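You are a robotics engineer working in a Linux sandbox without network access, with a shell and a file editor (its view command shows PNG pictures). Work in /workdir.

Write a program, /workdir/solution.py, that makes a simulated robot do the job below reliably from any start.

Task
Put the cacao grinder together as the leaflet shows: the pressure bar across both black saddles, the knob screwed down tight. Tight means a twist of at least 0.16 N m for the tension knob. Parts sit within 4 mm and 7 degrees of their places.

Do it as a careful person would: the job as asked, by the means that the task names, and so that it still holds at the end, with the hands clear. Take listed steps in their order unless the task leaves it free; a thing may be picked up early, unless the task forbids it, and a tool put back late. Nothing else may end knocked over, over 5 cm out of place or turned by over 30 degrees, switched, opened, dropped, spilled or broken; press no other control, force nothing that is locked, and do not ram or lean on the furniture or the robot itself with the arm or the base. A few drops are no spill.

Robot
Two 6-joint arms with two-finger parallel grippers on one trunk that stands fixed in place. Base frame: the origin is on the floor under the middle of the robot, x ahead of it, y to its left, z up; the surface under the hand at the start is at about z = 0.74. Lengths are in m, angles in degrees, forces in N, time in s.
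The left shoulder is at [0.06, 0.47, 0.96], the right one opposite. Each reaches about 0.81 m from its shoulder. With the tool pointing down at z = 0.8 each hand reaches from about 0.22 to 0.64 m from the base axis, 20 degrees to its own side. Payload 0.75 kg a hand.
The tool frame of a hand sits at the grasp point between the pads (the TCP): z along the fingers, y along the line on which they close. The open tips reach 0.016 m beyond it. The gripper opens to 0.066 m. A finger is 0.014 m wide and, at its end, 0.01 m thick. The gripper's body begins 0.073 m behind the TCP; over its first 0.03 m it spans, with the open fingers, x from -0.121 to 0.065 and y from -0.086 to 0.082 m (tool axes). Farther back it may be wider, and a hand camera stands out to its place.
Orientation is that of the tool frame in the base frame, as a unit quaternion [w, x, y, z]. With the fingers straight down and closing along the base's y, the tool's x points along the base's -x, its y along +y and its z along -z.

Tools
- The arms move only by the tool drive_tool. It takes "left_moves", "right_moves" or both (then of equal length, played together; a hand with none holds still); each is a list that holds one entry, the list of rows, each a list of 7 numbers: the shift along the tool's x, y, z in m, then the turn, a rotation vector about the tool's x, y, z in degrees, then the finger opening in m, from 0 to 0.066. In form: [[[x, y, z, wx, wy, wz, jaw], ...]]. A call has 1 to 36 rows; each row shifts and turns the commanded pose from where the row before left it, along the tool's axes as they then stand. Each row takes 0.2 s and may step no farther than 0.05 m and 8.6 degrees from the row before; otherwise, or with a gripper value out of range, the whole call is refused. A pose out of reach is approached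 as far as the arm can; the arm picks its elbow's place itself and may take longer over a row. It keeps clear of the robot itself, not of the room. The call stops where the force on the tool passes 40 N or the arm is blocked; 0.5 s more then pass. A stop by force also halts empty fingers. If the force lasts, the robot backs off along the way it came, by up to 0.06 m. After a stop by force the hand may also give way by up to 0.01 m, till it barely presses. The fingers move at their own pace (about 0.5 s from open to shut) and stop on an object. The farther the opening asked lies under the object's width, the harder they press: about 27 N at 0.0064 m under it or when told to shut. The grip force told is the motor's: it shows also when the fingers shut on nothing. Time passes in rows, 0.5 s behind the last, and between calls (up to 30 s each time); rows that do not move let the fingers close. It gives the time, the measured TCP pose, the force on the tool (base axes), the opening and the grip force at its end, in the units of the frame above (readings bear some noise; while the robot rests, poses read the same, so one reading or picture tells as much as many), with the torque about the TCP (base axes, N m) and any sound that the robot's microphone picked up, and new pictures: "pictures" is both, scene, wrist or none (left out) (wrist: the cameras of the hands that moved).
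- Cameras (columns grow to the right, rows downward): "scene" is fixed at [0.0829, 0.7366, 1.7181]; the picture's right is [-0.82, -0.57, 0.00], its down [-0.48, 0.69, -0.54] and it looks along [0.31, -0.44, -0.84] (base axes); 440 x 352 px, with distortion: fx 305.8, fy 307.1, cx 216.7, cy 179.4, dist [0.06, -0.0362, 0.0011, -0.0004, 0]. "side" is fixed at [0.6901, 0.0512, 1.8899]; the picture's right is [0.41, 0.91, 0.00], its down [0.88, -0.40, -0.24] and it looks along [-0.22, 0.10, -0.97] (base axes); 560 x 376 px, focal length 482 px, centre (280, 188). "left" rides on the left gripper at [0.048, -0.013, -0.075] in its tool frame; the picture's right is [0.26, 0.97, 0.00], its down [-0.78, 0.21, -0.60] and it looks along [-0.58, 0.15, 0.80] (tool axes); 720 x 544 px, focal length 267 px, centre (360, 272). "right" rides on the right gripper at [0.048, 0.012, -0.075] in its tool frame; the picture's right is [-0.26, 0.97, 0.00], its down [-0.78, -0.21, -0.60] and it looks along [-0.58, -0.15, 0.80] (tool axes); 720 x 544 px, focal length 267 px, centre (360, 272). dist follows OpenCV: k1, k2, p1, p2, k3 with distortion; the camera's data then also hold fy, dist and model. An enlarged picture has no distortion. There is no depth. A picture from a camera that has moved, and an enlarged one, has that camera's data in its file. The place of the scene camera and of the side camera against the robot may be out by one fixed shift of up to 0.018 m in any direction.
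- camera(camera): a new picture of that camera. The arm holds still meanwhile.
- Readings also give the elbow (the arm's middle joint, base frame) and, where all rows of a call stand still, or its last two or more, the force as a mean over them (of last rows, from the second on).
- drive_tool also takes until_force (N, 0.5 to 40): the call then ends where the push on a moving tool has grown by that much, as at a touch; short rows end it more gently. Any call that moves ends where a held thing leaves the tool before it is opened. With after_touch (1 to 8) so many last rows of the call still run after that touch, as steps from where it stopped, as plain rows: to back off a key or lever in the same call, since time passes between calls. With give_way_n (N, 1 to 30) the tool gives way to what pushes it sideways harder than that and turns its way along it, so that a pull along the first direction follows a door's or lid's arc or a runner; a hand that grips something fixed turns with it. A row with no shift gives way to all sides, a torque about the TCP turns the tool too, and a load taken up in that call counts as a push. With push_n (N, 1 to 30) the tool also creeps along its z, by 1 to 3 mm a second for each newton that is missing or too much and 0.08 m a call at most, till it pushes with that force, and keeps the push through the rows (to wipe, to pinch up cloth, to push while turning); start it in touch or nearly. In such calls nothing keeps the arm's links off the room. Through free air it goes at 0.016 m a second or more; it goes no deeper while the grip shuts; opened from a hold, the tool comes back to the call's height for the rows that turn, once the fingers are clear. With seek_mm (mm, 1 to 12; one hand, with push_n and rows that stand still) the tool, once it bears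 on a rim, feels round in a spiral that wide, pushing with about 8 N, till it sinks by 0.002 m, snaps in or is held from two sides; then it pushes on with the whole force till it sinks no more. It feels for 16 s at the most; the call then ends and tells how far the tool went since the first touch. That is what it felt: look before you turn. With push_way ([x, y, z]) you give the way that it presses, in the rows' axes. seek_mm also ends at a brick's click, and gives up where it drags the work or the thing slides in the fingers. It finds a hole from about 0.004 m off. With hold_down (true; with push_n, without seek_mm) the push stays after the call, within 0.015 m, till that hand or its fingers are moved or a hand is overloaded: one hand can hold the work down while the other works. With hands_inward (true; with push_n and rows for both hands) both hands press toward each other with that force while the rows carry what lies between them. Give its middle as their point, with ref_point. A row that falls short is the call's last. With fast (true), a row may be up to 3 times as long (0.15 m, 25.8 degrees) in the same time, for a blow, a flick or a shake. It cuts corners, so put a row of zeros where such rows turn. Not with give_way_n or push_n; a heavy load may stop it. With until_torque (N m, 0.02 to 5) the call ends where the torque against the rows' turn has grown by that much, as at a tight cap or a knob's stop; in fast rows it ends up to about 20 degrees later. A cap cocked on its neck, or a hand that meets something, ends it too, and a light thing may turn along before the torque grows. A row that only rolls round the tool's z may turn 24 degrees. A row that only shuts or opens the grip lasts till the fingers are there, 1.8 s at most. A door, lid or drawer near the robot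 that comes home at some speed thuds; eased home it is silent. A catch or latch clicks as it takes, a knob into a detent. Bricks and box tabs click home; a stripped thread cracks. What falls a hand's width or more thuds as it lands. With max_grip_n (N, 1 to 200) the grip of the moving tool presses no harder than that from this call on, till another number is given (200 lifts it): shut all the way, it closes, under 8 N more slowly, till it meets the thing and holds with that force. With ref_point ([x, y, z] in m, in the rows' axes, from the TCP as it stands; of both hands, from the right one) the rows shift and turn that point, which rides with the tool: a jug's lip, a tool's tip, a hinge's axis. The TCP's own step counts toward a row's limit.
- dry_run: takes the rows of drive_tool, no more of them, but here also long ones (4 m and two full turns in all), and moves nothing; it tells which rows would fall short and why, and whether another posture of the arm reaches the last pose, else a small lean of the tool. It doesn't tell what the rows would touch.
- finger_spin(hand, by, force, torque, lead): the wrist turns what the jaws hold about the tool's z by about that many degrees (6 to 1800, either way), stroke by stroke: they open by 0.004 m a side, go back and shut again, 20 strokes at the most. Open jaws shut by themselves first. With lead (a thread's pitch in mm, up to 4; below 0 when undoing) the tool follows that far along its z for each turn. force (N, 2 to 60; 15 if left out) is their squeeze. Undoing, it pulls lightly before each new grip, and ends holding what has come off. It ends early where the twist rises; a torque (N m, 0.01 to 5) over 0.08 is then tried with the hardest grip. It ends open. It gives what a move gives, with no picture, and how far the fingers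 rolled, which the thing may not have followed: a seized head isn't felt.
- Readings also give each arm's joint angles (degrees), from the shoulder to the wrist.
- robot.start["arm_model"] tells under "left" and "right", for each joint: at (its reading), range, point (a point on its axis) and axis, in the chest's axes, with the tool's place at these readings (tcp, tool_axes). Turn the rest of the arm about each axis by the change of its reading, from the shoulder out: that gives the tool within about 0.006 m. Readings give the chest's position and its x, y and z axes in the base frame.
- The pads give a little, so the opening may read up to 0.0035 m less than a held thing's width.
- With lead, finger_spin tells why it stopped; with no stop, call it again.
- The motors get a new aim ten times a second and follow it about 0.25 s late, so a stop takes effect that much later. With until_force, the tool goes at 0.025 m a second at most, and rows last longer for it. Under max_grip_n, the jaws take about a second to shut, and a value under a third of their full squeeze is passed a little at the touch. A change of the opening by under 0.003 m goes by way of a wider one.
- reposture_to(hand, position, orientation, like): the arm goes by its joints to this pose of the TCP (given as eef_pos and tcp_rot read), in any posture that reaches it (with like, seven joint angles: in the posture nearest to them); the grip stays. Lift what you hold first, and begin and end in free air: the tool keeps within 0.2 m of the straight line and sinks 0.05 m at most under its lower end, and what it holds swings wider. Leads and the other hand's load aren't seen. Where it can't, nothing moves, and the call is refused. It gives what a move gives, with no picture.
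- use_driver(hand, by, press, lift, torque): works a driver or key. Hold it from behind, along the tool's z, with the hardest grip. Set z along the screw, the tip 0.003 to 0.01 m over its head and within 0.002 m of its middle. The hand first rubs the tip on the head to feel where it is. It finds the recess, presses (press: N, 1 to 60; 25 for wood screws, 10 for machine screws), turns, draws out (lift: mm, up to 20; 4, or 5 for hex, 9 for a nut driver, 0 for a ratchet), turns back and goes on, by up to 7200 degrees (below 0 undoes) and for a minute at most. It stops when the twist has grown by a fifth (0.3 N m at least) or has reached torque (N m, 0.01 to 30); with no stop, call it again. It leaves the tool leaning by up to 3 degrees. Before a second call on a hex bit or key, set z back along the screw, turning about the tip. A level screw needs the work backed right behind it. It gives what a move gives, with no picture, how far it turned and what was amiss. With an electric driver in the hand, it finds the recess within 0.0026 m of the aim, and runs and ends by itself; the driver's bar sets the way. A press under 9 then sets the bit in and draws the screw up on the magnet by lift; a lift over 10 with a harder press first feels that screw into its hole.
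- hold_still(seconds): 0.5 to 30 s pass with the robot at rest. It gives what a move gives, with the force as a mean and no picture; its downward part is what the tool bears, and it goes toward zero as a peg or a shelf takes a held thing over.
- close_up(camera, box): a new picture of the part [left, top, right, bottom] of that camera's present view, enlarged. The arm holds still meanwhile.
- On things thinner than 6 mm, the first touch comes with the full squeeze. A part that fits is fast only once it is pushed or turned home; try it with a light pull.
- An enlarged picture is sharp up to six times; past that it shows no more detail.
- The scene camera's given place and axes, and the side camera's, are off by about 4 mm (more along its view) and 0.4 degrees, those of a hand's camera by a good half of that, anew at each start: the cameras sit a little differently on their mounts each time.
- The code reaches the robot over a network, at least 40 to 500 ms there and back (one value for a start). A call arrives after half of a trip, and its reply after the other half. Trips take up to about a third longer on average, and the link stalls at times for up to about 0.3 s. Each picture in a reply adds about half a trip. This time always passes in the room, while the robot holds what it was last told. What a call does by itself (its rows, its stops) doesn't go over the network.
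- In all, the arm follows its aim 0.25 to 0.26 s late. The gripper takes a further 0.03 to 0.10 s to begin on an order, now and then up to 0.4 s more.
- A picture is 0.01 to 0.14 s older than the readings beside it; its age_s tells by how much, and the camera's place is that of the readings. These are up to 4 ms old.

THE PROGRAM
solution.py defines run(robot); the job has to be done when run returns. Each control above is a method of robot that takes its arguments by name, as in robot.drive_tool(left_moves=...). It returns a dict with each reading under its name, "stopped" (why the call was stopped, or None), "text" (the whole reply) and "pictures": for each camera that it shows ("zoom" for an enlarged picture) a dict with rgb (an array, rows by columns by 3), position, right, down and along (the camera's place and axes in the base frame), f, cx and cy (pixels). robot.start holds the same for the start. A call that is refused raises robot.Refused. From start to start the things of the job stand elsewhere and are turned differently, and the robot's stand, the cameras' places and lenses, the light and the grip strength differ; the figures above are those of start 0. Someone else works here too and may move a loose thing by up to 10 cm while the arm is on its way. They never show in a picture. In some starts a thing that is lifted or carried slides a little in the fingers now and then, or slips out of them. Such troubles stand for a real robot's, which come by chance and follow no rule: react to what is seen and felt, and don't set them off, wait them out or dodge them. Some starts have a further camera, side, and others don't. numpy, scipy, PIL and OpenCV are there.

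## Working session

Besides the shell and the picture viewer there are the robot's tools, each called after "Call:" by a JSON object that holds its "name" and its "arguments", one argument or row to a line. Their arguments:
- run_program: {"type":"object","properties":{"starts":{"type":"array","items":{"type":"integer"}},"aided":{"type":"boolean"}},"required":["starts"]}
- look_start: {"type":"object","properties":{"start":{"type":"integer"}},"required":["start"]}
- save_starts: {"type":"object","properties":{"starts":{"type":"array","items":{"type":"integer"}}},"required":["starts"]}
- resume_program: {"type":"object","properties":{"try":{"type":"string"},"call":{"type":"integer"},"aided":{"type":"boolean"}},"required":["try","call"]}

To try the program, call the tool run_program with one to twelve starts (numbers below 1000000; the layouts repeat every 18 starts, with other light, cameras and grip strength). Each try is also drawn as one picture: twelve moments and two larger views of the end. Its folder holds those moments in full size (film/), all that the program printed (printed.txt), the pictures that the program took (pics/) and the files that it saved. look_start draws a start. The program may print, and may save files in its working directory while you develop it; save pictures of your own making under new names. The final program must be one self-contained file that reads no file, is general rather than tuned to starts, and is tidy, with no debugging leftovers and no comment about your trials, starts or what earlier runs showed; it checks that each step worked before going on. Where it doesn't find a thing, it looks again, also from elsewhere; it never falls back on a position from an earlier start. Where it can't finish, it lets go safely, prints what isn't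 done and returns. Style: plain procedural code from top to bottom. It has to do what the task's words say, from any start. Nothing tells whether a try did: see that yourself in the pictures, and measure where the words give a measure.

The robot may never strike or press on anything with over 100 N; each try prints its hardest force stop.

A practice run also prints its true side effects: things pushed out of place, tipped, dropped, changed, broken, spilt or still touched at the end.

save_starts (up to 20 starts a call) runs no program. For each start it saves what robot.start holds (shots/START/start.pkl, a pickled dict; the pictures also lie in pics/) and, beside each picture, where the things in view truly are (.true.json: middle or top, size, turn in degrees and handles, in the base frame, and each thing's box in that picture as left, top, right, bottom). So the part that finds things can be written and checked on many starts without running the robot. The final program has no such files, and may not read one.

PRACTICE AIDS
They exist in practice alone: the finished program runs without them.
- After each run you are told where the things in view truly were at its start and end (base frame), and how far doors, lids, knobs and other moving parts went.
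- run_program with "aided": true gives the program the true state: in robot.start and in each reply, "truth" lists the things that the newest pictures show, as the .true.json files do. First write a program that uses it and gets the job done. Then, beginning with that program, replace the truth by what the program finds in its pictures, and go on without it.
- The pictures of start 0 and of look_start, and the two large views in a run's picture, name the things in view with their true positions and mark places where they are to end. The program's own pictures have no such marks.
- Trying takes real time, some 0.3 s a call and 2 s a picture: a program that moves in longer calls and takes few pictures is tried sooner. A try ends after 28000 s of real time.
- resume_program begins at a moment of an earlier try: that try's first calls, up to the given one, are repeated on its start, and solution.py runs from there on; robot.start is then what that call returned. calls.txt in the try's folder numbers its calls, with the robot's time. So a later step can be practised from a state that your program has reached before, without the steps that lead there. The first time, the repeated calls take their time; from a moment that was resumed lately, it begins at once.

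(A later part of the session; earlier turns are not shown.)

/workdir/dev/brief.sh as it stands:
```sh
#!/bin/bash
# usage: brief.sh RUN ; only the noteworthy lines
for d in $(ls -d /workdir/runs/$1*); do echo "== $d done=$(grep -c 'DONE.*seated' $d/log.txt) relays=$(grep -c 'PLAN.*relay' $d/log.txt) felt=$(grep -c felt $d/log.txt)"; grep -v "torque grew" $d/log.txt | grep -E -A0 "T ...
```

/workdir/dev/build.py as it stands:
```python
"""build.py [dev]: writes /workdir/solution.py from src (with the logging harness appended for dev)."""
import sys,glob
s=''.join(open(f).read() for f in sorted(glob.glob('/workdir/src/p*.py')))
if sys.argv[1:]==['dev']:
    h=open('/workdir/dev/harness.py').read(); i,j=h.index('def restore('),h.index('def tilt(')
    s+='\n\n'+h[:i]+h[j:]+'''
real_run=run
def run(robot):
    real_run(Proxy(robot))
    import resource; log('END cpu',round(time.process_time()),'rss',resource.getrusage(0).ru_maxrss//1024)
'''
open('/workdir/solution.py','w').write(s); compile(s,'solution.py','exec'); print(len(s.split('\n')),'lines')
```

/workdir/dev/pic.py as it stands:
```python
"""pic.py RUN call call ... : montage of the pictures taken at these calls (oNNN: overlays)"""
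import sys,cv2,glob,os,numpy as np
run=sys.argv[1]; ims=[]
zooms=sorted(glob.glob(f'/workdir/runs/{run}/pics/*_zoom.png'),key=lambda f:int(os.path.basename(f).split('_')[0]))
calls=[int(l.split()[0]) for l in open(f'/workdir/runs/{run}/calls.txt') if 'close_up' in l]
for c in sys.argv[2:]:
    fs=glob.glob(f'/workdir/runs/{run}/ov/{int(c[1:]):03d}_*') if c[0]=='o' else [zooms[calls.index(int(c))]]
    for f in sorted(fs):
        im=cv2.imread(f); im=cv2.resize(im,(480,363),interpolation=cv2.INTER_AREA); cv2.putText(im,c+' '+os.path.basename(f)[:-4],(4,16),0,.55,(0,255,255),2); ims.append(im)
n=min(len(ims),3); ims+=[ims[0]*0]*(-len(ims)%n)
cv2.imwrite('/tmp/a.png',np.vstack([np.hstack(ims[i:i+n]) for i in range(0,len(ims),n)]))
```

Call:
{"name": "run_program", "arguments": {
  "starts": [106,124,142,160,178],
  "aided": true
}}

```text
start 106: the program ran to its end; ended at 469 s after 265 calls; force stops 0; side effects: none; picture: runs/052_start106/film.png
truly, at the start (base frame, m): grinder base middle [0.562, 0.26, 0.858], turned -90.0 degrees; grinder drum middle [0.594, 0.527, 0.79], turned -10.0 degrees; thrust ring middle [0.428, 0.432, 0.758], turned 1.0 degrees; runner cradle middle [0.598, 0.045, 0.783], turned -90.0 degrees; stone runner middle [0.42, 0.722, 0.765], turned -156.0 degrees; runner saddle middle [0.528, -0.107, 0.773], turned 1.0 degrees; drum scraper middle [0.412, -0.111, 0.759], turned -59.0 degrees; spring seat middle [0.382, 0.369, 0.758], turned -145.0 degrees; stone runner middle [0.36, 0.474, 0.78], turned 72.0 degrees; runner saddle middle [0.634, -0.178, 0.766], turned -85.0 degrees; drum scraper middle [0.714, 0.11, 0.779], turned 101.0 degrees; spring seat middle [0.432, 0.383, 0.758], turned -167.0 degrees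; pressure bar middle [0.417, 0.003, 0.759], turned 167.0 degrees; pressure spring middle [0.364, 0.316, 0.764], turned -171.0 degrees; tension knob middle [0.354, 0.123, 0.766], turned 169.0 degrees; green cutting board middle [0.523, 0.26, 0.747], turned -90.0 degrees
truly, at the end (base frame, m): grinder base middle [0.522, 0.286, 0.858], turned -92.0 degrees; grinder drum middle [0.594, 0.527, 0.79], turned -10.0 degrees; thrust ring middle [0.428, 0.432, 0.758], turned 1.0 degrees; runner cradle middle [0.598, 0.045, 0.783], turned -90.0 degrees; stone runner middle [0.482, 0.627, 0.78], turned 150.0 degrees; runner saddle middle [0.528, -0.107, 0.773], turned 1.0 degrees; drum scraper middle [0.412, -0.111, 0.759], turned -59.0 degrees; spring seat middle [0.382, 0.369, 0.758], turned -145.0 degrees; stone runner middle [0.36, 0.474, 0.78], turned 72.0 degrees; runner saddle middle [0.634, -0.178, 0.766], turned -85.0 degrees; drum scraper middle [0.394, 0.197, 0.759], turned -151.0 degrees; spring seat middle [0.432, 0.383, 0.758], turned -167.0 degrees; pressure bar middle [0.417, 0.003, 0.759], turned 167.0 degrees; pressure spring middle [0.364, 0.316, 0.764], turned -171.0 degrees; tension knob middle [0.354, 0.123, 0.766], turned 169.0 degrees; runner rest middle [0.408, 0.56, 0.759], turned -90.0 degrees
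Not done: these parts are not fitted: drum, ring, cradle, runner, runner, saddle, saddle, scraper, scraper, bar, seat, spring, seat, knob

start 124: the program ran to its end; ended at 383 s after 245 calls; force stops 0; side effects: none; picture: runs/052_start124/film.png
truly, at the start (base frame, m): grinder base middle [0.562, 0.26, 0.858], turned -90.0 degrees; grinder drum middle [0.594, 0.527, 0.79], turned -10.0 degrees; thrust ring middle [0.428, 0.432, 0.758], turned 1.0 degrees; runner cradle middle [0.598, 0.045, 0.783], turned -90.0 degrees; stone runner middle [0.42, 0.722, 0.765], turned -156.0 degrees; runner saddle middle [0.528, -0.107, 0.773], turned 1.0 degrees; drum scraper middle [0.412, -0.111, 0.759], turned -59.0 degrees; spring seat middle [0.382, 0.369, 0.758], turned -145.0 degrees; stone runner middle [0.36, 0.474, 0.78], turned 72.0 degrees; runner saddle middle [0.634, -0.178, 0.766], turned -85.0 degrees; drum scraper middle [0.714, 0.11, 0.779], turned 101.0 degrees; spring seat middle [0.432, 0.383, 0.758], turned -167.0 degrees; pressure bar middle [0.417, 0.003, 0.759], turned 167.0 degrees; pressure spring middle [0.364, 0.316, 0.764], turned -171.0 degrees; tension knob middle [0.354, 0.123, 0.766], turned 169.0 degrees; scraper holder middle [0.608, -0.1, 0.774], turned -90.0 degrees
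truly, at the end (base frame, m): grinder base middle [0.526, 0.283, 0.858], turned -93.0 degrees; grinder drum middle [0.594, 0.527, 0.79], turned -10.0 degrees; thrust ring middle [0.428, 0.432, 0.758], turned 1.0 degrees; runner cradle middle [0.598, 0.045, 0.783], turned -90.0 degrees; stone runner middle [0.482, 0.628, 0.78], turned 150.0 degrees; runner saddle middle [0.528, -0.107, 0.773], turned 1.0 degrees; drum scraper middle [0.412, -0.111, 0.759], turned -59.0 degrees; spring seat middle [0.382, 0.369, 0.758], turned -145.0 degrees; stone runner middle [0.36, 0.474, 0.78], turned 72.0 degrees; runner saddle middle [0.634, -0.178, 0.766], turned -85.0 degrees; drum scraper middle [0.488, 0.114, 0.774], turned 1.0 degrees; spring seat middle [0.432, 0.383, 0.758], turned -167.0 degrees; pressure bar middle [0.417, 0.003, 0.759], turned 167.0 degrees; pressure spring middle [0.364, 0.316, 0.764], turned -171.0 degrees; tension knob middle [0.354, 0.123, 0.766], turned 169.0 degrees; runner rest middle [0.408, 0.56, 0.759], turned -90.0 degrees
Not done: these parts are not fitted: drum, ring, cradle, runner, runner, saddle, saddle, scraper, scraper, bar, seat, spring, seat, knob

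start 142: the program ran to its end; ended at 378 s after 235 calls; force stops 0; side effects: none; picture: runs/052_start142/film.png
truly, at the start (base frame, m): grinder base middle [0.562, 0.26, 0.858], turned -90.0 degrees; grinder drum middle [0.594, 0.527, 0.79], turned -10.0 degrees; thrust ring middle [0.428, 0.432, 0.758], turned 1.0 degrees; runner cradle middle [0.598, 0.045, 0.783], turned -90.0 degrees; stone runner middle [0.42, 0.722, 0.765], turned -156.0 degrees; runner saddle middle [0.528, -0.107, 0.773], turned 1.0 degrees; drum scraper middle [0.412, -0.111, 0.759], turned -59.0 degrees; spring seat middle [0.382, 0.369, 0.758], turned -145.0 degrees; stone runner middle [0.36, 0.474, 0.78], turned 72.0 degrees; runner saddle middle [0.634, -0.178, 0.766], turned -85.0 degrees; drum scraper middle [0.714, 0.11, 0.779], turned 101.0 degrees; spring seat middle [0.432, 0.383, 0.758], turned -167.0 degrees; pressure bar middle [0.417, 0.003, 0.759], turned 167.0 degrees; pressure spring middle [0.364, 0.316, 0.764], turned -171.0 degrees; tension knob middle [0.354, 0.123, 0.766], turned 169.0 degrees; green cutting board middle [0.523, 0.26, 0.747], turned -90.0 degrees
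truly, at the end (base frame, m): grinder base middle [0.521, 0.287, 0.858], turned -91.0 degrees; grinder drum middle [0.594, 0.527, 0.79], turned -10.0 degrees; thrust ring middle [0.428, 0.432, 0.758], turned 1.0 degrees; runner cradle middle [0.598, 0.045, 0.783], turned -90.0 degrees; stone runner middle [0.483, 0.629, 0.78], turned 150.0 degrees; runner saddle middle [0.528, -0.107, 0.773], turned 1.0 degrees; drum scraper middle [0.412, -0.111, 0.759], turned -59.0 degrees; spring seat middle [0.382, 0.369, 0.758], turned -145.0 degrees; stone runner middle [0.36, 0.474, 0.78], turned 72.0 degrees; runner saddle middle [0.634, -0.178, 0.766], turned -85.0 degrees; drum scraper middle [0.396, 0.181, 0.759], turned -151.0 degrees; spring seat middle [0.432, 0.383, 0.758], turned -167.0 degrees; pressure bar middle [0.417, 0.003, 0.759], turned 167.0 degrees; pressure spring middle [0.364, 0.316, 0.764], turned -171.0 degrees; tension knob middle [0.354, 0.123, 0.766], turned 169.0 degrees; runner rest middle [0.408, 0.56, 0.759], turned -90.0 degrees
Not done: these parts are not fitted: drum, ring, cradle, runner, runner, saddle, saddle, scraper, scraper, bar, seat, spring, seat, knob

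start 160: the program ran to its end; ended at 390 s after 241 calls; force stops 0; side effects: none; picture: runs/052_start160/film.png
truly, at the start (base frame, m): grinder base middle [0.562, 0.26, 0.858], turned -90.0 degrees; grinder drum middle [0.594, 0.527, 0.79], turned -10.0 degrees; thrust ring middle [0.428, 0.432, 0.758], turned 1.0 degrees; runner cradle middle [0.598, 0.045, 0.783], turned -90.0 degrees; stone runner middle [0.42, 0.723, 0.765], turned -156.0 degrees; runner saddle middle [0.528, -0.107, 0.773], turned 1.0 degrees; drum scraper middle [0.413, -0.111, 0.759], turned -59.0 degrees; spring seat middle [0.382, 0.369, 0.758], turned -145.0 degrees; stone runner middle [0.36, 0.474, 0.78], turned 72.0 degrees; runner saddle middle [0.634, -0.178, 0.766], turned -85.0 degrees; drum scraper middle [0.714, 0.11, 0.779], turned 101.0 degrees; spring seat middle [0.432, 0.383, 0.758], turned -167.0 degrees; pressure bar middle [0.417, 0.003, 0.759], turned 167.0 degrees; pressure spring middle [0.364, 0.316, 0.764], turned -171.0 degrees; tension knob middle [0.354, 0.123, 0.766], turned 169.0 degrees; scraper holder middle [0.608, -0.1, 0.774], turned -90.0 degrees
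truly, at the end (base frame, m): grinder base middle [0.523, 0.286, 0.858], turned -92.0 degrees; grinder drum middle [0.594, 0.527, 0.79], turned -10.0 degrees; thrust ring middle [0.428, 0.432, 0.758], turned 1.0 degrees; runner cradle middle [0.598, 0.045, 0.783], turned -90.0 degrees; stone runner middle [0.482, 0.629, 0.78], turned 150.0 degrees; runner saddle middle [0.528, -0.107, 0.773], turned 1.0 degrees; drum scraper middle [0.413, -0.111, 0.759], turned -59.0 degrees; spring seat middle [0.382, 0.369, 0.758], turned -145.0 degrees; stone runner middle [0.36, 0.474, 0.78], turned 72.0 degrees; runner saddle middle [0.634, -0.178, 0.766], turned -85.0 degrees; drum scraper middle [0.436, 0.109, 0.759], turned -91.0 degrees; spring seat middle [0.432, 0.383, 0.758], turned -167.0 degrees; pressure bar middle [0.417, 0.003, 0.759], turned 167.0 degrees; pressure spring middle [0.364, 0.316, 0.764], turned -171.0 degrees; tension knob middle [0.354, 0.123, 0.766], turned 169.0 degrees; runner rest middle [0.408, 0.56, 0.759], turned -90.0 degrees
Not done: these parts are not fitted: drum, ring, cradle, runner, runner, saddle, saddle, scraper, scraper, bar, seat, spring, seat, knob

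start 178: the program ran to its end; ended at 390 s after 238 calls; force stops 0; side effects: none; picture: runs/052_start178/film.png
truly, at the start (base frame, m): grinder base middle [0.562, 0.26, 0.858], turned -90.0 degrees; grinder drum middle [0.594, 0.527, 0.79], turned -10.0 degrees; thrust ring middle [0.428, 0.432, 0.758], turned 1.0 degrees; runner cradle middle [0.598, 0.045, 0.783], turned -90.0 degrees; stone runner middle [0.42, 0.722, 0.765], turned -156.0 degrees; runner saddle middle [0.528, -0.107, 0.773], turned 1.0 degrees; drum scraper middle [0.412, -0.111, 0.759], turned -59.0 degrees; spring seat middle [0.382, 0.369, 0.758], turned -145.0 degrees; stone runner middle [0.36, 0.474, 0.78], turned 72.0 degrees; runner saddle middle [0.634, -0.178, 0.766], turned -85.0 degrees; drum scraper middle [0.714, 0.11, 0.779], turned 101.0 degrees; spring seat middle [0.432, 0.383, 0.758], turned -167.0 degrees; pressure bar middle [0.417, 0.003, 0.759], turned 167.0 degrees; pressure spring middle [0.364, 0.316, 0.764], turned -171.0 degrees; tension knob middle [0.354, 0.123, 0.766], turned 169.0 degrees; green cutting board middle [0.523, 0.26, 0.747], turned -90.0 degrees
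truly, at the end (base frame, m): grinder base middle [0.526, 0.282, 0.858], turned -93.0 degrees; grinder drum middle [0.594, 0.527, 0.79], turned -10.0 degrees; thrust ring middle [0.428, 0.432, 0.758], turned 1.0 degrees; runner cradle middle [0.598, 0.045, 0.783], turned -90.0 degrees; stone runner middle [0.482, 0.628, 0.78], turned 150.0 degrees; runner saddle middle [0.528, -0.107, 0.773], turned 1.0 degrees; drum scraper middle [0.412, -0.111, 0.759], turned -59.0 degrees; spring seat middle [0.382, 0.369, 0.758], turned -145.0 degrees; stone runner middle [0.36, 0.474, 0.78], turned 72.0 degrees; runner saddle middle [0.634, -0.178, 0.766], turned -85.0 degrees; drum scraper middle [0.395, 0.197, 0.759], turned -151.0 degrees; spring seat middle [0.432, 0.383, 0.758], turned -167.0 degrees; pressure bar middle [0.417, 0.003, 0.759], turned 167.0 degrees; pressure spring middle [0.364, 0.316, 0.764], turned -171.0 degrees; tension knob middle [0.354, 0.123, 0.766], turned 169.0 degrees; runner rest middle [0.408, 0.56, 0.759], turned -90.0 degrees
Not done: these parts are not fitted: drum, ring, cradle, runner, runner, saddle, saddle, scraper, scraper, bar, seat, spring, seat, knob
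```

```bash
cd /workdir; for d in runs/052*; do echo == $d; sed -n '/PLAN scraper/,$p' $d/log.txt | grep -E "PLAN|jaw 0|pick|over|hold|DONE|TROUBLE|LAY|lying|FOUND|lower|EXC" | cut -c1-160; done
```

```text
== runs/052_start106
[228 391] PLAN scraper left 31.6 relay tilt -53 34 w 46 from [719. 107. 779.] to [398. 193. 773.] cpu 155
[234 409]   lying scraper [ 1.7 -0.2  0. ] [-0.   0.  -1.2] vs flat [ 0.2 -0.1  0. ] [0. 0. 0.] 0.69
[244 424]   jaw 0  [(41.5, 6.6), (41.0, 30.2)]
[245 427]  pick None
[250 440]   hold change (tool axes) [ 0.2  0.  -1.2] [-0.8  0.4 -0.7] True
[250 440]  over None
[253 444]   lower [-1.   0.  -0.8 -0.1  0.2 -0.1] F [1.1, -1.4, -1.7]
[262 454]   lying scraper [-0.   2.8  0.2] [-3.  -5.5  0. ] vs flat [ 0. -0.  0.] [-0. -0. -0.] 0.5
[262 454] DONE scraper   [394, 197, 759, 85, -151.0]
== runs/052_start124
[203 300] PLAN scraper left 31.4 relay tilt -53 34 w 46 from [719. 107. 779.] to [398. 193. 773.] cpu 144
[207 315]   lying scraper [ 1.5 -0.4 -0.2] [ 0.   0.  -0.9] vs flat [ 0.   0.  -0.2] [0. 0. 0.] 0.71
[212 322]   jaw 0  [(41.2, 5.8), (12.7, 28.8)]
[213 325]  pick turned in the hand
[213 325] LAY DOWN
[219 337]   hold change (tool axes) [-0. -0.  0.] [0. 0. 0.] False
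[219 337]  over None
[222 344]   lower [ 3.3 -5.3 22.2 -0.9 -0.6 -0.1] F [-1.3, 0.8, 18.2]
[226 347]   hold change (tool axes) [-4.8 -1.5  2.6] [-0.4  2.3 -0.7] True
[226 347]  over None
[229 355]   lower [ 5.8 -5.4 17.1 -1.2 -0.8  0. ] F [-1.4, 3.7, 22.5]
[233 359]   hold change (tool axes) [-3.5 -0.   5.6] [0.1 1.7 0.9] True
[233 359]  over None
[236 364]   lower [ 3.6 -4.5 10.1 -0.6 -0.8 -0.3] F [-11.6, 13.0, 27.3]
[243 371]   lying scraper [ 5.4 -5.5 -0.1] [-0.   0.1  0.5] vs flat [-0.  -0.  -0.1] [ 0. -0.  0.] 0.81
[243 371] TROUBLE scraper turned in the hand  [488, 114, 774, 87, 1.0]
== runs/052_start142
[197 304] PLAN scraper left 31.5 relay tilt -52 34 w 46 from [719. 108. 779.] to [397. 179. 773.] cpu 142
[201 320]   lying scraper [ 1.3 -0.1 -1.4] [ 0.  -0.  -0.9] vs flat [ 0.   0.  -1.4] [-0. -0. -0.] 0.7
[212 335]   jaw 0  [(41.9, 4.2), (41.2, 22.5)]
[213 338]  pick None
[222 352]   hold change (tool axes) [-1.1 -0.  -1.3] [-1.3  0.1 -0.3] True
[222 352]  over None
[225 356]   lower [-0.4 -0.4  0.3  0.   0.1 -0.2] F [-0.8, -0.3, -0.6]
[232 364]   lying scraper [  5.4  -2.4 -13.5] [-13.6  -7.7  -1.1] vs flat [ 0.2  0.  -0. ] [-0. -0. -0.] 0.83
[232 364] DONE scraper   [396, 181, 759, 85, -151.0]
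== runs/052_start160
[209 324] PLAN scraper left 31.4 relay tilt -53 34 w 46 from [719. 108. 779.] to [442. 104. 773.] cpu 143
[213 339]   lying scraper [ 2.3 -0.8  0. ] [-0. -0. -1.] vs flat [ 0.5 -0.2 -0. ] [0. 0. 0.] 0.7
[225 355]   jaw 0  [(41.5, 8.1), (41.0, 31.8)]
[226 358]  pick None
[231 369]   hold change (tool axes) [-1.5  0.2 -1.4] [-0.2  0.9 -1.1] True
[231 369]  over None
[234 372]   lower [-1.  -0.1 -0.5  0.   0.1 -0.2] F [0.4, -0.1, -1.0]
[239 378]   lying scraper [  3.2   4.5 -13.9] [ -0.1 -15.6  -1. ] vs flat [0.1 0.3 0. ] [-0. -0.  0.] 0.8
[239 378] DONE scraper   [436, 109, 759, 85, -91.0]
== runs/052_start178
[192 304] PLAN scraper left 31.6 relay tilt -52 34 w 46 from [719. 108. 779.] to [398. 194. 773.] cpu 140
[196 319]   lying scraper [ 1.  -0.7 -0.8] [-0.  0. -1.] vs flat [ 0.   0.  -0.8] [ 0.  0. -0.] 0.7
[217 346]   jaw 0  [(42.2, 4.6), (41.3, 21.7)]
[218 349]  pick None
[223 361]   hold change (tool axes) [ 0.7 -0.3 -0.7] [-0.8 -0.3 -0.6] True
[223 361]  over None
[226 366]   lower [ 0.5  0.7  0.2 -0.2 -0.2  0.2] F [-2.7, 1.7, 3.5]
[235 375]   lying scraper [  5.3  -0.5 -14. ] [-13.6  -7.6  -1.6] vs flat [0.3 0.1 0. ] [ 0. -0. -0.] 0.84
[235 375] DONE scraper   [395, 197, 759, 85, -151.0]
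```

```bash
cd /workdir; ls runs/052_start124/ov | tail -8; python dev/pic.py 052_start124 o219 o226 o233
```

```text
169_2_hold_runner.jpg
179_3_lying_runner.jpg
185_4_carrier.jpg
207_5_lying_scraper.jpg
219_6_hold_scraper.jpg
226_7_hold_scraper.jpg
233_8_hold_scraper.jpg
243_9_lying_scraper.jpg
```

View /tmp/a.png

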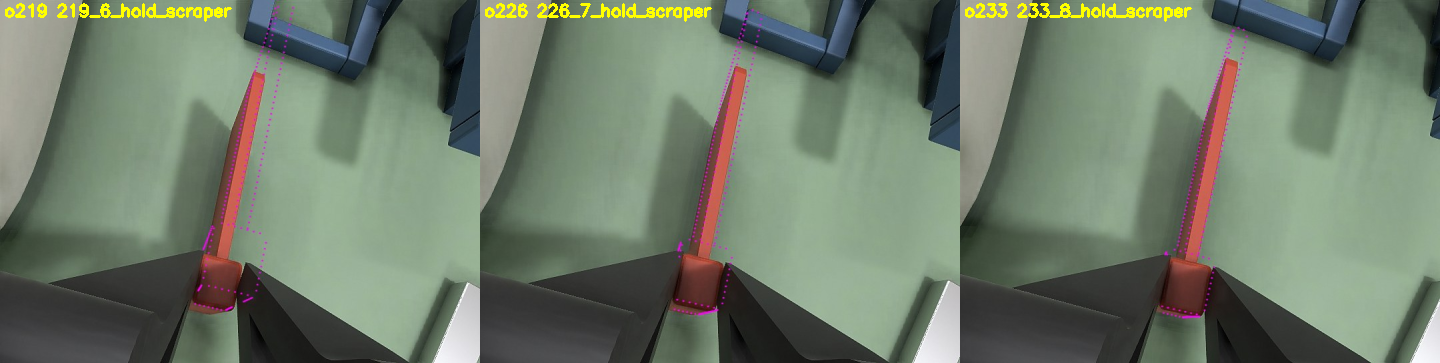

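```bash
cd /workdir; python dev/build.py dev
```

```text
2944 lines
```

Call:
{"name": "run_program", "arguments": {
  "starts": [111,112,113,114,115],
  "aided": true
}}

```text
start 111: the program ran to its end; ended at 1696 s after 1081 calls; force stops 0; side effects: none; picture: runs/053_start111/film.png
truly, at the start (base frame, m): grinder base middle [0.462, 0.16, 0.858], turned -90.0 degrees; grinder drum middle [0.483, 0.395, 0.79], turned -90.0 degrees; thrust ring middle [0.327, 0.181, 0.758], turned 104.0 degrees; runner cradle middle [0.498, -0.055, 0.783], turned -90.0 degrees; stone runner middle [0.392, 0.552, 0.78], turned -6.0 degrees; runner saddle middle [0.385, -0.216, 0.773], turned 39.0 degrees; drum scraper middle [0.579, -0.222, 0.759], turned -27.0 degrees; spring seat middle [0.61, 0.184, 0.752], turned 122.0 degrees; stone runner middle [0.281, 0.324, 0.78], turned 160.0 degrees; runner saddle middle [0.622, -0.118, 0.759], turned 78.0 degrees; drum scraper middle [0.617, 0.044, 0.779], turned 57.0 degrees; spring seat middle [0.372, -0.148, 0.758], turned -39.0 degrees; pressure bar middle [0.296, 0.076, 0.759], turned 105.0 degrees; pressure spring middle [0.469, 0.516, 0.764], turned 144.0 degrees; tension knob middle [0.359, -0.03, 0.766], turned 63.0 degrees; scraper holder middle [0.508, -0.2, 0.774], turned -90.0 degrees
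truly, at the end (base frame, m): grinder base middle [0.463, 0.16, 0.858], turned -90.0 degrees; grinder drum middle [0.464, 0.16, 0.864], turned -94.0 degrees; thrust ring middle [0.463, 0.161, 0.882], turned 9.0 degrees; runner cradle middle [0.463, 0.16, 0.874], turned -90.0 degrees; stone runner middle [0.463, 0.109, 0.866], turned -90.0 degrees; runner saddle middle [0.463, 0.107, 0.889], turned -90.0 degrees; drum scraper middle [0.401, 0.16, 0.881], turned 180.0 degrees; spring seat middle [0.463, 0.16, 0.922], turned 67.0 degrees; stone runner middle [0.463, 0.211, 0.866], turned 90.0 degrees; runner saddle middle [0.463, 0.211, 0.889], turned 90.0 degrees; drum scraper middle [0.526, 0.16, 0.881], turned 0.0 degrees; spring seat middle [0.464, 0.16, 0.95], turned -115.0 degrees; pressure bar middle [0.463, 0.16, 0.913], turned -91.0 degrees; pressure spring middle [0.465, 0.158, 0.936], turned -73.0 degrees; tension knob middle [0.463, 0.16, 0.967], turned -64.0 degrees; runner rest middle [0.307, 0.46, 0.759], turned -89.0 degrees
The grinder is put together and its knob is tight.

start 112: the program ran to its end; ended at 772 s after 450 calls; force stops 0; side effects: none; picture: runs/053_start112/film.png
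truly, at the start (base frame, m): grinder base middle [0.51, 0.234, 0.858], turned -90.0 degrees; grinder drum middle [0.588, 0.492, 0.79], turned 82.0 degrees; thrust ring middle [0.354, 0.41, 0.758], turned 140.0 degrees; runner cradle middle [0.546, 0.019, 0.783], turned -90.0 degrees; stone runner middle [0.313, 0.63, 0.78], turned -13.0 degrees; runner saddle middle [0.416, 0.043, 0.773], turned -90.0 degrees; drum scraper middle [0.364, 0.036, 0.759], turned 46.0 degrees; spring seat middle [0.291, 0.483, 0.758], turned 113.0 degrees; stone runner middle [0.399, 0.632, 0.78], turned -84.0 degrees; runner saddle middle [0.621, -0.138, 0.773], turned 79.0 degrees; drum scraper middle [0.491, -0.135, 0.759], turned 179.0 degrees; spring seat middle [0.331, 0.301, 0.758], turned -114.0 degrees; pressure bar middle [0.366, -0.071, 0.759], turned -127.0 degrees; pressure spring middle [0.301, 0.542, 0.764], turned 137.0 degrees; tension knob middle [0.298, 0.188, 0.766], turned -77.0 degrees; green cutting board middle [0.471, 0.234, 0.747], turned -90.0 degrees
truly, at the end (base frame, m): grinder base middle [0.51, 0.234, 0.858], turned -90.0 degrees; grinder drum middle [0.538, 0.47, 0.79], turned 139.0 degrees; thrust ring middle [0.354, 0.41, 0.758], turned 140.0 degrees; runner cradle middle [0.546, 0.019, 0.783], turned -90.0 degrees; stone runner middle [0.313, 0.63, 0.78], turned -13.0 degrees; runner saddle middle [0.416, 0.043, 0.773], turned -90.0 degrees; drum scraper middle [0.364, 0.036, 0.759], turned 46.0 degrees; spring seat middle [0.291, 0.483, 0.758], turned 113.0 degrees; stone runner middle [0.399, 0.632, 0.78], turned -84.0 degrees; runner saddle middle [0.621, -0.138, 0.773], turned 79.0 degrees; drum scraper middle [0.491, -0.135, 0.759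], turned 179.0 degrees; spring seat middle [0.331, 0.301, 0.758], turned -114.0 degrees; pressure bar middle [0.366, -0.071, 0.759], turned -127.0 degrees; pressure spring middle [0.301, 0.542, 0.764], turned 137.0 degrees; tension knob middle [0.298, 0.188, 0.766], turned -77.0 degrees; runner rest middle [0.355, 0.533, 0.759], turned -90.0 degrees
Not done: these parts are not fitted: drum, ring, cradle, runner, runner, saddle, saddle, scraper, scraper, bar, seat, spring, seat, knob

start 113: the program ran to its end; ended at 2754 s after 1645 calls; force stops 1, the hardest at 40 N; side effects: none; picture: runs/053_start113/film.png
truly, at the start (base frame, m): grinder base middle [0.512, 0.21, 0.858], turned -90.0 degrees; grinder drum middle [0.533, 0.445, 0.79], turned -90.0 degrees; thrust ring middle [0.387, 0.341, 0.758], turned 174.0 degrees; runner cradle middle [0.54, -0.024, 0.783], turned 96.0 degrees; stone runner middle [0.386, 0.696, 0.766], turned -28.0 degrees; runner saddle middle [0.299, 0.094, 0.773], turned 99.0 degrees; drum scraper middle [0.588, -0.213, 0.758], turned -53.0 degrees; spring seat middle [0.643, 0.095, 0.758], turned -159.0 degrees; stone runner middle [0.373, 0.419, 0.78], turned -115.0 degrees; runner saddle middle [0.357, -0.005, 0.773], turned -160.0 degrees; drum scraper middle [0.608, -0.264, 0.745], turned 160.0 degrees; spring seat middle [0.382, -0.098, 0.758], turned -37.0 degrees; pressure bar middle [0.411, -0.167, 0.759], turned 171.0 degrees; pressure spring middle [0.299, 0.297, 0.764], turned -17.0 degrees; tension knob middle [0.388, 0.055, 0.766], turned -59.0 degrees; green cutting board middle [0.473, 0.21, 0.747], turned -90.0 degrees
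truly, at the end (base frame, m): grinder base middle [0.409, 0.218, 0.858], turned -83.0 degrees; grinder drum middle [0.41, 0.218, 0.864], turned 160.0 degrees; thrust ring middle [0.409, 0.217, 0.882], turned 147.0 degrees; runner cradle middle [0.41, 0.219, 0.874], turned 96.0 degrees; stone runner middle [0.405, 0.27, 0.866], turned -84.0 degrees; runner saddle middle [0.415, 0.168, 0.889], turned -84.0 degrees; drum scraper middle [0.348, 0.212, 0.881], turned 6.0 degrees; spring seat middle [0.409, 0.219, 0.922], turned 95.0 degrees; stone runner middle [0.416, 0.169, 0.866], turned -84.0 degrees; runner saddle middle [0.404, 0.269, 0.889], turned 97.0 degrees; drum scraper middle [0.471, 0.226, 0.881], turned -174.0 degrees; spring seat middle [0.409, 0.219, 0.95], turned -134.0 degrees; pressure bar middle [0.409, 0.219, 0.913], turned 99.0 degrees; pressure spring middle [0.41, 0.22, 0.936], turned -109.0 degrees; tension knob middle [0.409, 0.219, 0.967], turned 10.0 degrees; runner rest middle [0.357, 0.521, 0.759], turned -90.0 degrees
The grinder is put together and its knob is tight.

start 114: the program ran to its end; ended at 1423 s after 930 calls; force stops 0; side effects: none; picture: runs/053_start114/film.png
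truly, at the start (base frame, m): grinder base middle [0.511, 0.293, 0.858], turned -89.0 degrees; grinder drum middle [0.527, 0.528, 0.79], turned -89.0 degrees; thrust ring middle [0.429, 0.082, 0.758], turned -163.0 degrees; runner cradle middle [0.55, 0.079, 0.783], turned -89.0 degrees; stone runner middle [0.385, 0.696, 0.78], turned 129.0 degrees; runner saddle middle [0.39, -0.106, 0.773], turned 12.0 degrees; drum scraper middle [0.68, -0.115, 0.75], turned -23.0 degrees; spring seat middle [0.292, 0.326, 0.758], turned 85.0 degrees; stone runner middle [0.364, 0.479, 0.78], turned 27.0 degrees; runner saddle middle [0.422, 0.016, 0.773], turned -89.0 degrees; drum scraper middle [0.315, 0.035, 0.759], turned 14.0 degrees; spring seat middle [0.454, -0.084, 0.758], turned -84.0 degrees; pressure bar middle [0.362, 0.02, 0.759], turned -89.0 degrees; pressure spring middle [0.353, 0.189, 0.764], turned 125.0 degrees; tension knob middle [0.345, 0.139, 0.766], turned 152.0 degrees; green cutting board middle [0.471, 0.292, 0.747], turned -89.0 degrees
truly, at the end (base frame, m): grinder base middle [0.511, 0.293, 0.858], turned -89.0 degrees; grinder drum middle [0.512, 0.293, 0.864], turned -85.0 degrees; thrust ring middle [0.511, 0.292, 0.882], turned -103.0 degrees; runner cradle middle [0.512, 0.293, 0.874], turned -89.0 degrees; stone runner middle [0.513, 0.241, 0.866], turned -89.0 degrees; runner saddle middle [0.511, 0.343, 0.889], turned 91.0 degrees; drum scraper middle [0.45, 0.292, 0.881], turned 2.0 degrees; spring seat middle [0.512, 0.292, 0.922], turned 114.0 degrees; stone runner middle [0.512, 0.344, 0.866], turned 91.0 degrees; runner saddle middle [0.512, 0.242, 0.889], turned -89.0 degrees; drum scraper middle [0.574, 0.294, 0.881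], turned 1.0 degrees; spring seat middle [0.512, 0.293, 0.95], turned -148.0 degrees; pressure bar middle [0.512, 0.292, 0.913], turned -89.0 degrees; pressure spring middle [0.512, 0.294, 0.936], turned 137.0 degrees; tension knob middle [0.512, 0.293, 0.967], turned -115.0 degrees; runner rest middle [0.351, 0.59, 0.759], turned -89.0 degrees
The grinder is put together and its knob is tight.

start 115: the program ran to its end; ended at 1721 s after 981 calls; force stops 0; side effects: none; picture: runs/053_start115/film.png
truly, at the start (base frame, m): grinder base middle [0.634, 0.233, 0.858], turned 3.0 degrees; grinder drum middle [0.603, 0.54, 0.79], turned -116.0 degrees; thrust ring middle [0.692, 0.375, 0.758], turned -135.0 degrees; runner cradle middle [0.607, 0.033, 0.783], turned -89.0 degrees; stone runner middle [0.447, 0.717, 0.765], turned -97.0 degrees; runner saddle middle [0.47, 0.265, 0.773], turned -25.0 degrees; drum scraper middle [0.576, -0.177, 0.757], turned -140.0 degrees; spring seat middle [0.362, 0.377, 0.758], turned 50.0 degrees; stone runner middle [0.434, 0.411, 0.78], turned 82.0 degrees; runner saddle middle [0.387, 0.119, 0.773], turned -7.0 degrees; drum scraper middle [0.453, -0.12, 0.759], turned 77.0 degrees; spring seat middle [0.346, 0.435, 0.758], turned 127.0 degrees; pressure bar middle [0.393, 0.232, 0.759], turned -70.0 degrees; pressure spring middle [0.629, 0.389, 0.764], turned 18.0 degrees; tension knob middle [0.368, -0.037, 0.766], turned 128.0 degrees; scraper holder middle [0.619, -0.112, 0.774], turned -89.0 degrees
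truly, at the end (base frame, m): grinder base middle [0.519, 0.265, 0.858], turned 0.0 degrees; grinder drum middle [0.52, 0.265, 0.864], turned 131.0 degrees; thrust ring middle [0.519, 0.265, 0.882], turned 1.0 degrees; runner cradle middle [0.52, 0.265, 0.874], turned -180.0 degrees; stone runner middle [0.468, 0.264, 0.866], turned 0.0 degrees; runner saddle middle [0.468, 0.265, 0.889], turned -180.0 degrees; drum scraper middle [0.519, 0.327, 0.881], turned 90.0 degrees; spring seat middle [0.519, 0.266, 0.922], turned -134.0 degrees; stone runner middle [0.57, 0.265, 0.866], turned 180.0 degrees; runner saddle middle [0.57, 0.265, 0.889], turned 0.0 degrees; drum scraper middle [0.52, 0.203, 0.881], turned 91.0 degrees; spring seat middle [0.52, 0.266, 0.95], turned 120.0 degrees; pressure bar middle [0.52, 0.266, 0.913], turned 1.0 degrees; pressure spring middle [0.519, 0.267, 0.936], turned 168.0 degrees; tension knob middle [0.519, 0.266, 0.967], turned 21.0 degrees; runner rest middle [0.408, 0.545, 0.759], turned -89.0 degrees
The grinder is put together and its knob is tight.
```

```bash
cd /workdir; bash dev/brief.sh 053 130 | grep -v -E "DONE [a-z]+   \[|sank and bears"
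```

```text
== /workdir/runs/053_start111 done=14 relays=4 felt=0
[147 196] INSPECT [300.  71. 754.] ['bar'] -> [('bar', array([301.,  72., 759.]), np.float64(0.63))]
[159 210] INSPECT [288. 320. 754.] ['runner'] -> [('runner', array([289., 319., 780.]), np.float64(0.44))]
[171 224] INSPECT [402. 546. 754.] ['runner'] -> [('runner', array([403., 545., 780.]), np.float64(0.41))]
[183 245] INSPECT [616. 174. 740.] ['seat'] -> [('seat', array([615., 173., 752.]), np.float64(0.69))]
[433 649] INSPECT [367. 486. 754.] ['runner'] -> [('runner', array([368., 486., 780.]), np.float64(0.42))]
[433 649] TROUBLE runner not there  [357, 491, 780, 158, 142.0]
[715 1108] SQUARE -1.0 -> -0.3 6
[775 1192] TROUBLE seat not there  [559, 548, 758, 0, 81.0]
[1079 1690] SCREW None [ -0.2   0.6 201.1] [ -0.3  -0.  152.1]
[1081 1696] END cpu 217 rss 549
== /workdir/runs/053_start112 done=0 relays=0 felt=0
[153 192] INSPECT [315. 627. 754.] ['runner'] -> [('runner', array([317., 628., 780.]), np.float64(0.45))]
[168 237] STOPPED drive_tool stopped in row 1 (left hand): the held thing left the tool; the commanded pose is now the measured on
[186 262] BIG AGAIN drum False [-0.  0.  0.] [ 0. -0.  0.]
[186 262] TROUBLE drum slipped  [538, 470, 790, 0, 139.0]
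[206 302] BIG AGAIN drum False [ 0. -0.  0.] [-0.  0.  0.]
[206 302] TROUBLE drum not there  [538, 470, 790, 0, 139.0]
[226 342] BIG AGAIN drum False [ 0. -0.  0.] [-0.  0.  0.]
[226 342] TROUBLE drum not there  [538, 470, 790, 0, 139.0]
[246 380] BIG AGAIN drum False [ 0. -0.  0.] [-0.  0.  0.]
[246 380] TROUBLE drum not there  [538, 470, 790, 0, 139.0]
[266 419] BIG AGAIN drum False [ 0. -0.  0.] [-0.  0.  0.]
[266 419] TROUBLE drum not there  [538, 470, 790, 0, 139.0]
[288 458] BIG AGAIN drum False [ 0. -0.  0.] [-0.  0.  0.]
[288 458] TROUBLE drum not there  [538, 470, 790, 0, 139.0]
[308 496] BIG AGAIN drum False [ 0. -0.  0.] [-0.  0.  0.]
[308 496] TROUBLE drum not there  [538, 470, 790, 0, 139.0]
[328 533] BIG AGAIN drum False [ 0. -0.  0.] [-0.  0.  0.]
[328 533] TROUBLE drum not there  [538, 470, 790, 0, 139.0]
[348 572] BIG AGAIN drum False [ 0. -0.  0.] [-0.  0.  0.]
[348 572] TROUBLE drum not there  [538, 470, 790, 0, 139.0]
[368 610] BIG AGAIN drum False [ 0. -0.  0.] [-0.  0.  0.]
[368 610] TROUBLE drum not there  [538, 470, 790, 0, 139.0]
[388 648] BIG AGAIN drum False [ 0. -0.  0.] [-0.  0.  0.]
[388 648] TROUBLE drum not there  [538, 470, 790, 0, 139.0]
[408 687] BIG AGAIN drum False [ 0. -0.  0.] [-0.  0.  0.]
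[408 687] TROUBLE drum not there  [538, 470, 790, 0, 139.0]
[428 725] BIG AGAIN drum False [ 0. -0.  0.] [-0.  0.  0.]
[428 725] TROUBLE drum not there  [538, 470, 790, 0, 139.0]
[448 766] BIG AGAIN drum False [ 0. -0.  0.] [-0.  0.  0.]
[448 766] TROUBLE drum not there  [538, 470, 790, 0, 139.0]
[448 766] GAVE UP drum
[450 772] END cpu 241 rss 573
== /workdir/runs/053_start113 done=14 relays=10 felt=9
[155 202] INSPECT [384. 424. 754.] ['runner'] -> [('runner', array([385., 423., 780.]), np.float64(0.36))]
[167 219] INSPECT [397. 702. 740.] ['runner'] -> [('runner', array([397., 702., 766.]), np.float64(0.36))]
[188 281] PULL [-65.   0.   0.] 45
[216 352] BIG AGAIN base True [-0.9  0.7 -0.4] [0.  0.2 5.2]
[216 352] PULL [-38.97 -22.5    0.  ] -52
[243 412] BIG AGAIN base True [ 1.1  1.1 -1.7] [ 0.1 -0.   0.8]
[302 522] STOPPED drive_tool stopped in row 6 (left hand): the force on the tool passed its limit at 40 N (the readings are from a
[368 648] TROUBLE drum lies otherwise  [408, 221, 864, 0, 133.0]
[415 740]  NOT HOME 1.9
[426 754] TROUBLE drum slipped  [407, 220, 864, 0, 139.0]
[480 877] TROUBLE drum lies otherwise  [409, 220, 864, 0, 130.0]
[535 982] TROUBLE drum lies otherwise  [409, 220, 864, 0, 136.0]
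[760 1376] STOPPED drive_tool stopped in row 11 (left hand): the held thing left the tool; the commanded pose is now the measured 
[776 1394] BIG AGAIN cradle True [-5.4  2.7 -0.1] [ 0.  -0.   2.6]
[776 1394] TROUBLE cradle slipped  [488, -1, 783, 0, 92.0]
[797 1424] STOPPED drive_tool stopped in row 12 (left hand): the held thing left the tool; the commanded pose is now the measured 
[813 1441] BIG AGAIN cradle True [-9.9 -3.4 -0.4] [0.  0.  2.9]
[813 1441] TROUBLE cradle slipped  [478, -4, 783, 0, 95.0]
[1089 1871] TROUBLE scraper lies otherwise  [588, -212, 758, 97, -52.0]
[1120 1910] TROUBLE scraper missed  [660, -243, 745, 85, -92.0]
[1145 1948] TROUBLE scraper missed  [660, -243, 745, 85, -92.0]
[1176 1990] TROUBLE scraper missed  [660, -243, 745, 85, -92.0]
[1176 1990] DRAG PLAN scraper [ 675. -241.  745.] ('right', -25, array([-3., -9., 64.]), [[-39.0, -10.0], [-39.0, -10.0]])
[1193 2021] DRAGGED True [ 642. -250.  745.] [627, -252, 745, 85, -92.0]
[1267 2130] SQUARE 1.1 -> -0.2 6
[1643 2748] SCREW None [ -0.5   0.6 201.3] [  0.1   0.6 147.6]
[1645 2754] END cpu 409 rss 584
== /workdir/runs/053_start114 done=14 relays=3 felt=2
[151 193] INSPECT [388. 697. 754.] ['runner'] -> [('runner', array([389., 697., 780.]), np.float64(0.48))]
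[601 911] SQUARE -1.1 -> -0.4 27
[928 1416] SCREW None [ -0.3   0.6 201.1] [ -0.4   0.2 171.8]
[930 1423] END cpu 167 rss 566
== /workdir/runs/053_start115 done=14 relays=5 felt=2
[159 216] INSPECT [341. 437. 754.] ['seat'] -> [('seat', array([340., 438., 761.]), np.float64(0.88))]
[171 230] INSPECT [443. 751. 740.] ['runner'] -> [('runner', array([446., 788., 766.]), np.float64(0.48))]
[234 384] PULL [-101.42   27.18    0.  ] 45
[263 453] BIG AGAIN base True [1.9 0.4 0.7] [ 0.1  0.  -2.2]
[693 1172] SQUARE 1.2 -> 0.6 6
[979 1715] SCREW None [  0.2   0.2 201.6] [-0.2 -0.3 75. ]
[981 1721] END cpu 251 rss 558
```

```bash
cd /workdir; sed -n '/PLAN drum/,$p' runs/053_start112/log.txt | head -40 | cut -c1-220; grep -n close_up runs/053_start112/calls.txt | sed -n '55,75p' | cut -c1-100; ls runs/053_start112/cases | sort -n | head -16 | tr '\n' ' '
```

```text
[153 192] PLAN drum left 3.6 final tilt -30 -30 w 32 from [590. 487. 790.] to [512. 230. 868.] cpu 82
[155 215]   travel left True [-1.2 -1.2  5.4] [-0.3 -0.4 -0.2] q [  8.  26.  96. -38.  37.  59.]
[157 216]   lying drum [ 0.8 -0.1  0. ] [-0.   0.  -0.7] vs flat [0. 0. 0.] [-0. -0.  0.] 0.68
[158 218]    vert z 824.2 [-0.7 -1.5  0.6] F [3.7, -0.9, 4.2] w 40.8 lag [-0.  -0.2  0.1 -0.  -0.3 -0.1]
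[160 220]   settle [-0.7 -1.5  0.6] -> [-0.6 -1.5  0.5] [ 0.1 -0.2 -0.3] 2
[161 222]    vert z 809.7 [-1.7 -2.  -2.2] F [-1.1, 0.4, 4.0] w 40.8 lag [-0.  -0.5  0.1 -0.5 -0.4  0.4]
[164 225]   settle [-1.7 -2.  -0.7] -> [ 0.1  0.  -0.1] [-0.2  0.  -0.3] 3
[166 228]   jaw 0  [(32.0, 4.1), (31.9, 20.1)]
[166 228]  pick None
[168 237] STOPPED drive_tool stopped in row 1 (left hand): the held thing left the tool; the commanded pose is now the measured one
[169 238]   order moved [1.3 2.2 5. ]
[169 238]  over slipped
[170 239]   jaw 58.5 59.0 0.0
[171 241]    vert z 1103.2 [ 0.5 -2.4 -1.7] F [-12.9, 10.3, -6.8] w 59.0 lag [ 0.  -1.1  0.7 -0.4 -0.2  0.4]
[172 242]   jaw 66.0 66.0 0.0
[174 248]   travel left True [-1.7  0.  -0.5] [ 0.2 -0.3  0.2] q [  0. -23. 105.  -0.  97.   0.]
[176 254]   travel right True [-0.4 -1.3 11.7] [ 0.5 -0.4  0.1] q [57. 50. 39.  4. 46. 51.]
[180 257]   look_at [532. 280. 814.] 120 2
[182 259]   travel right True [-0.6  0.2  6.6] [ 0.5 -0.1  0.1] q [57. 51. 38.  4. 46. 51.]
[184 260]   crept [ 0.1 -0.3 -0.5]
[186 262]   look_at [532. 280. 814.] 120 2
[186 262] BIG AGAIN drum False [-0.  0.  0.] [ 0. -0.  0.]
[186 262] TROUBLE drum slipped  [538, 470, 790, 0, 139.0]
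[186 262] PLAN drum left 1.2 final tilt -33 -33 w 32 from [ 532.  280. 1020.] to [511. 229. 868.] cpu 97
[188 280]   travel right True [ 1.8  0.3 -2.7] [-0.   0.1 -0. ] q [  0. -22. 105.  -0.  97.   0.]
[190 284]   order moved [ 1.8 -0.9  0.8]
[190 284]   travel left True [-2.3  0.5  5.3] [-0.5 -0.3 -0. ] q [ 37.  22.  57. -38.  90.  71.]
[192 285]  pick not there
[194 289]   order moved [-1.1  0.  -1.5]
[194 289]   travel left True [ 2.4 -0.3 -1.1] [0.1 0.3 0.1] q [  0. -21. 104.  -0.  97.   0.]
[196 295]   order moved [0.3 0.6 0.9]
[196 295]   travel right True [-0.3 -0.9 12.4] [ 0.6 -0.5 -0.2] q [57. 50. 38.  3. 46. 52.]
[200 297]   look_at [532. 280. 814.] 120 2
[202 300]   travel right True [-0.6  0.5  7.8] [ 0.4 -0.4  0.2] q [57. 51. 38.  4. 46. 51.]
[206 302]   look_at [532. 280. 814.] 120 2
[206 302] BIG AGAIN drum False [ 0. -0.  0.] [-0.  0.  0.]
[206 302] TROUBLE drum not there  [538, 470, 790, 0, 139.0]
[206 302] PLAN drum left 1.2 final tilt -33 -33 w 32 from [ 532.  280. 1020.] to [511. 229. 868.] cpu 110
[208 319]   travel right True [ 4.9 -0.9 -3.1] [-0.1  0.5  0.3] q [ -0. -21. 104.  -0.  97.  -0.]
[210 324]   order moved [ 1.9 -1.5  0.3]
132:132 132.7 s close_up
135:135 141.6 s close_up
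137:137 142.9 s close_up
139:139 144.1 s close_up
144:144 183.8 s close_up
146:146 185.1 s close_up
150:150 189.7 s close_up
152:152 190.9 s close_up
156:156 215.4 s close_up
177:177 254.3 s close_up
179:179 255.6 s close_up
183:183 259.3 s close_up
185:185 260.5 s close_up
191:191 283.8 s close_up
197:197 294.7 s close_up
199:199 296.0 s close_up
203:203 299.6 s close_up
205:205 300.9 s close_up
211:211 323.6 s close_up
217:217 334.7 s close_up
219:219 335.9 s close_up
141_survey.pkl 147_look.pkl 153_look.pkl 157_lying_drum.pkl 180_look.pkl 186_look.pkl 192_lying_drum.pkl 200_look.pkl 206_look.pkl 212_lying_drum.pkl 220_look.pkl 226_look.pkl 232_lying_drum.pkl 240_look.pkl 246_look.pkl 252_lying_drum.pkl 
```

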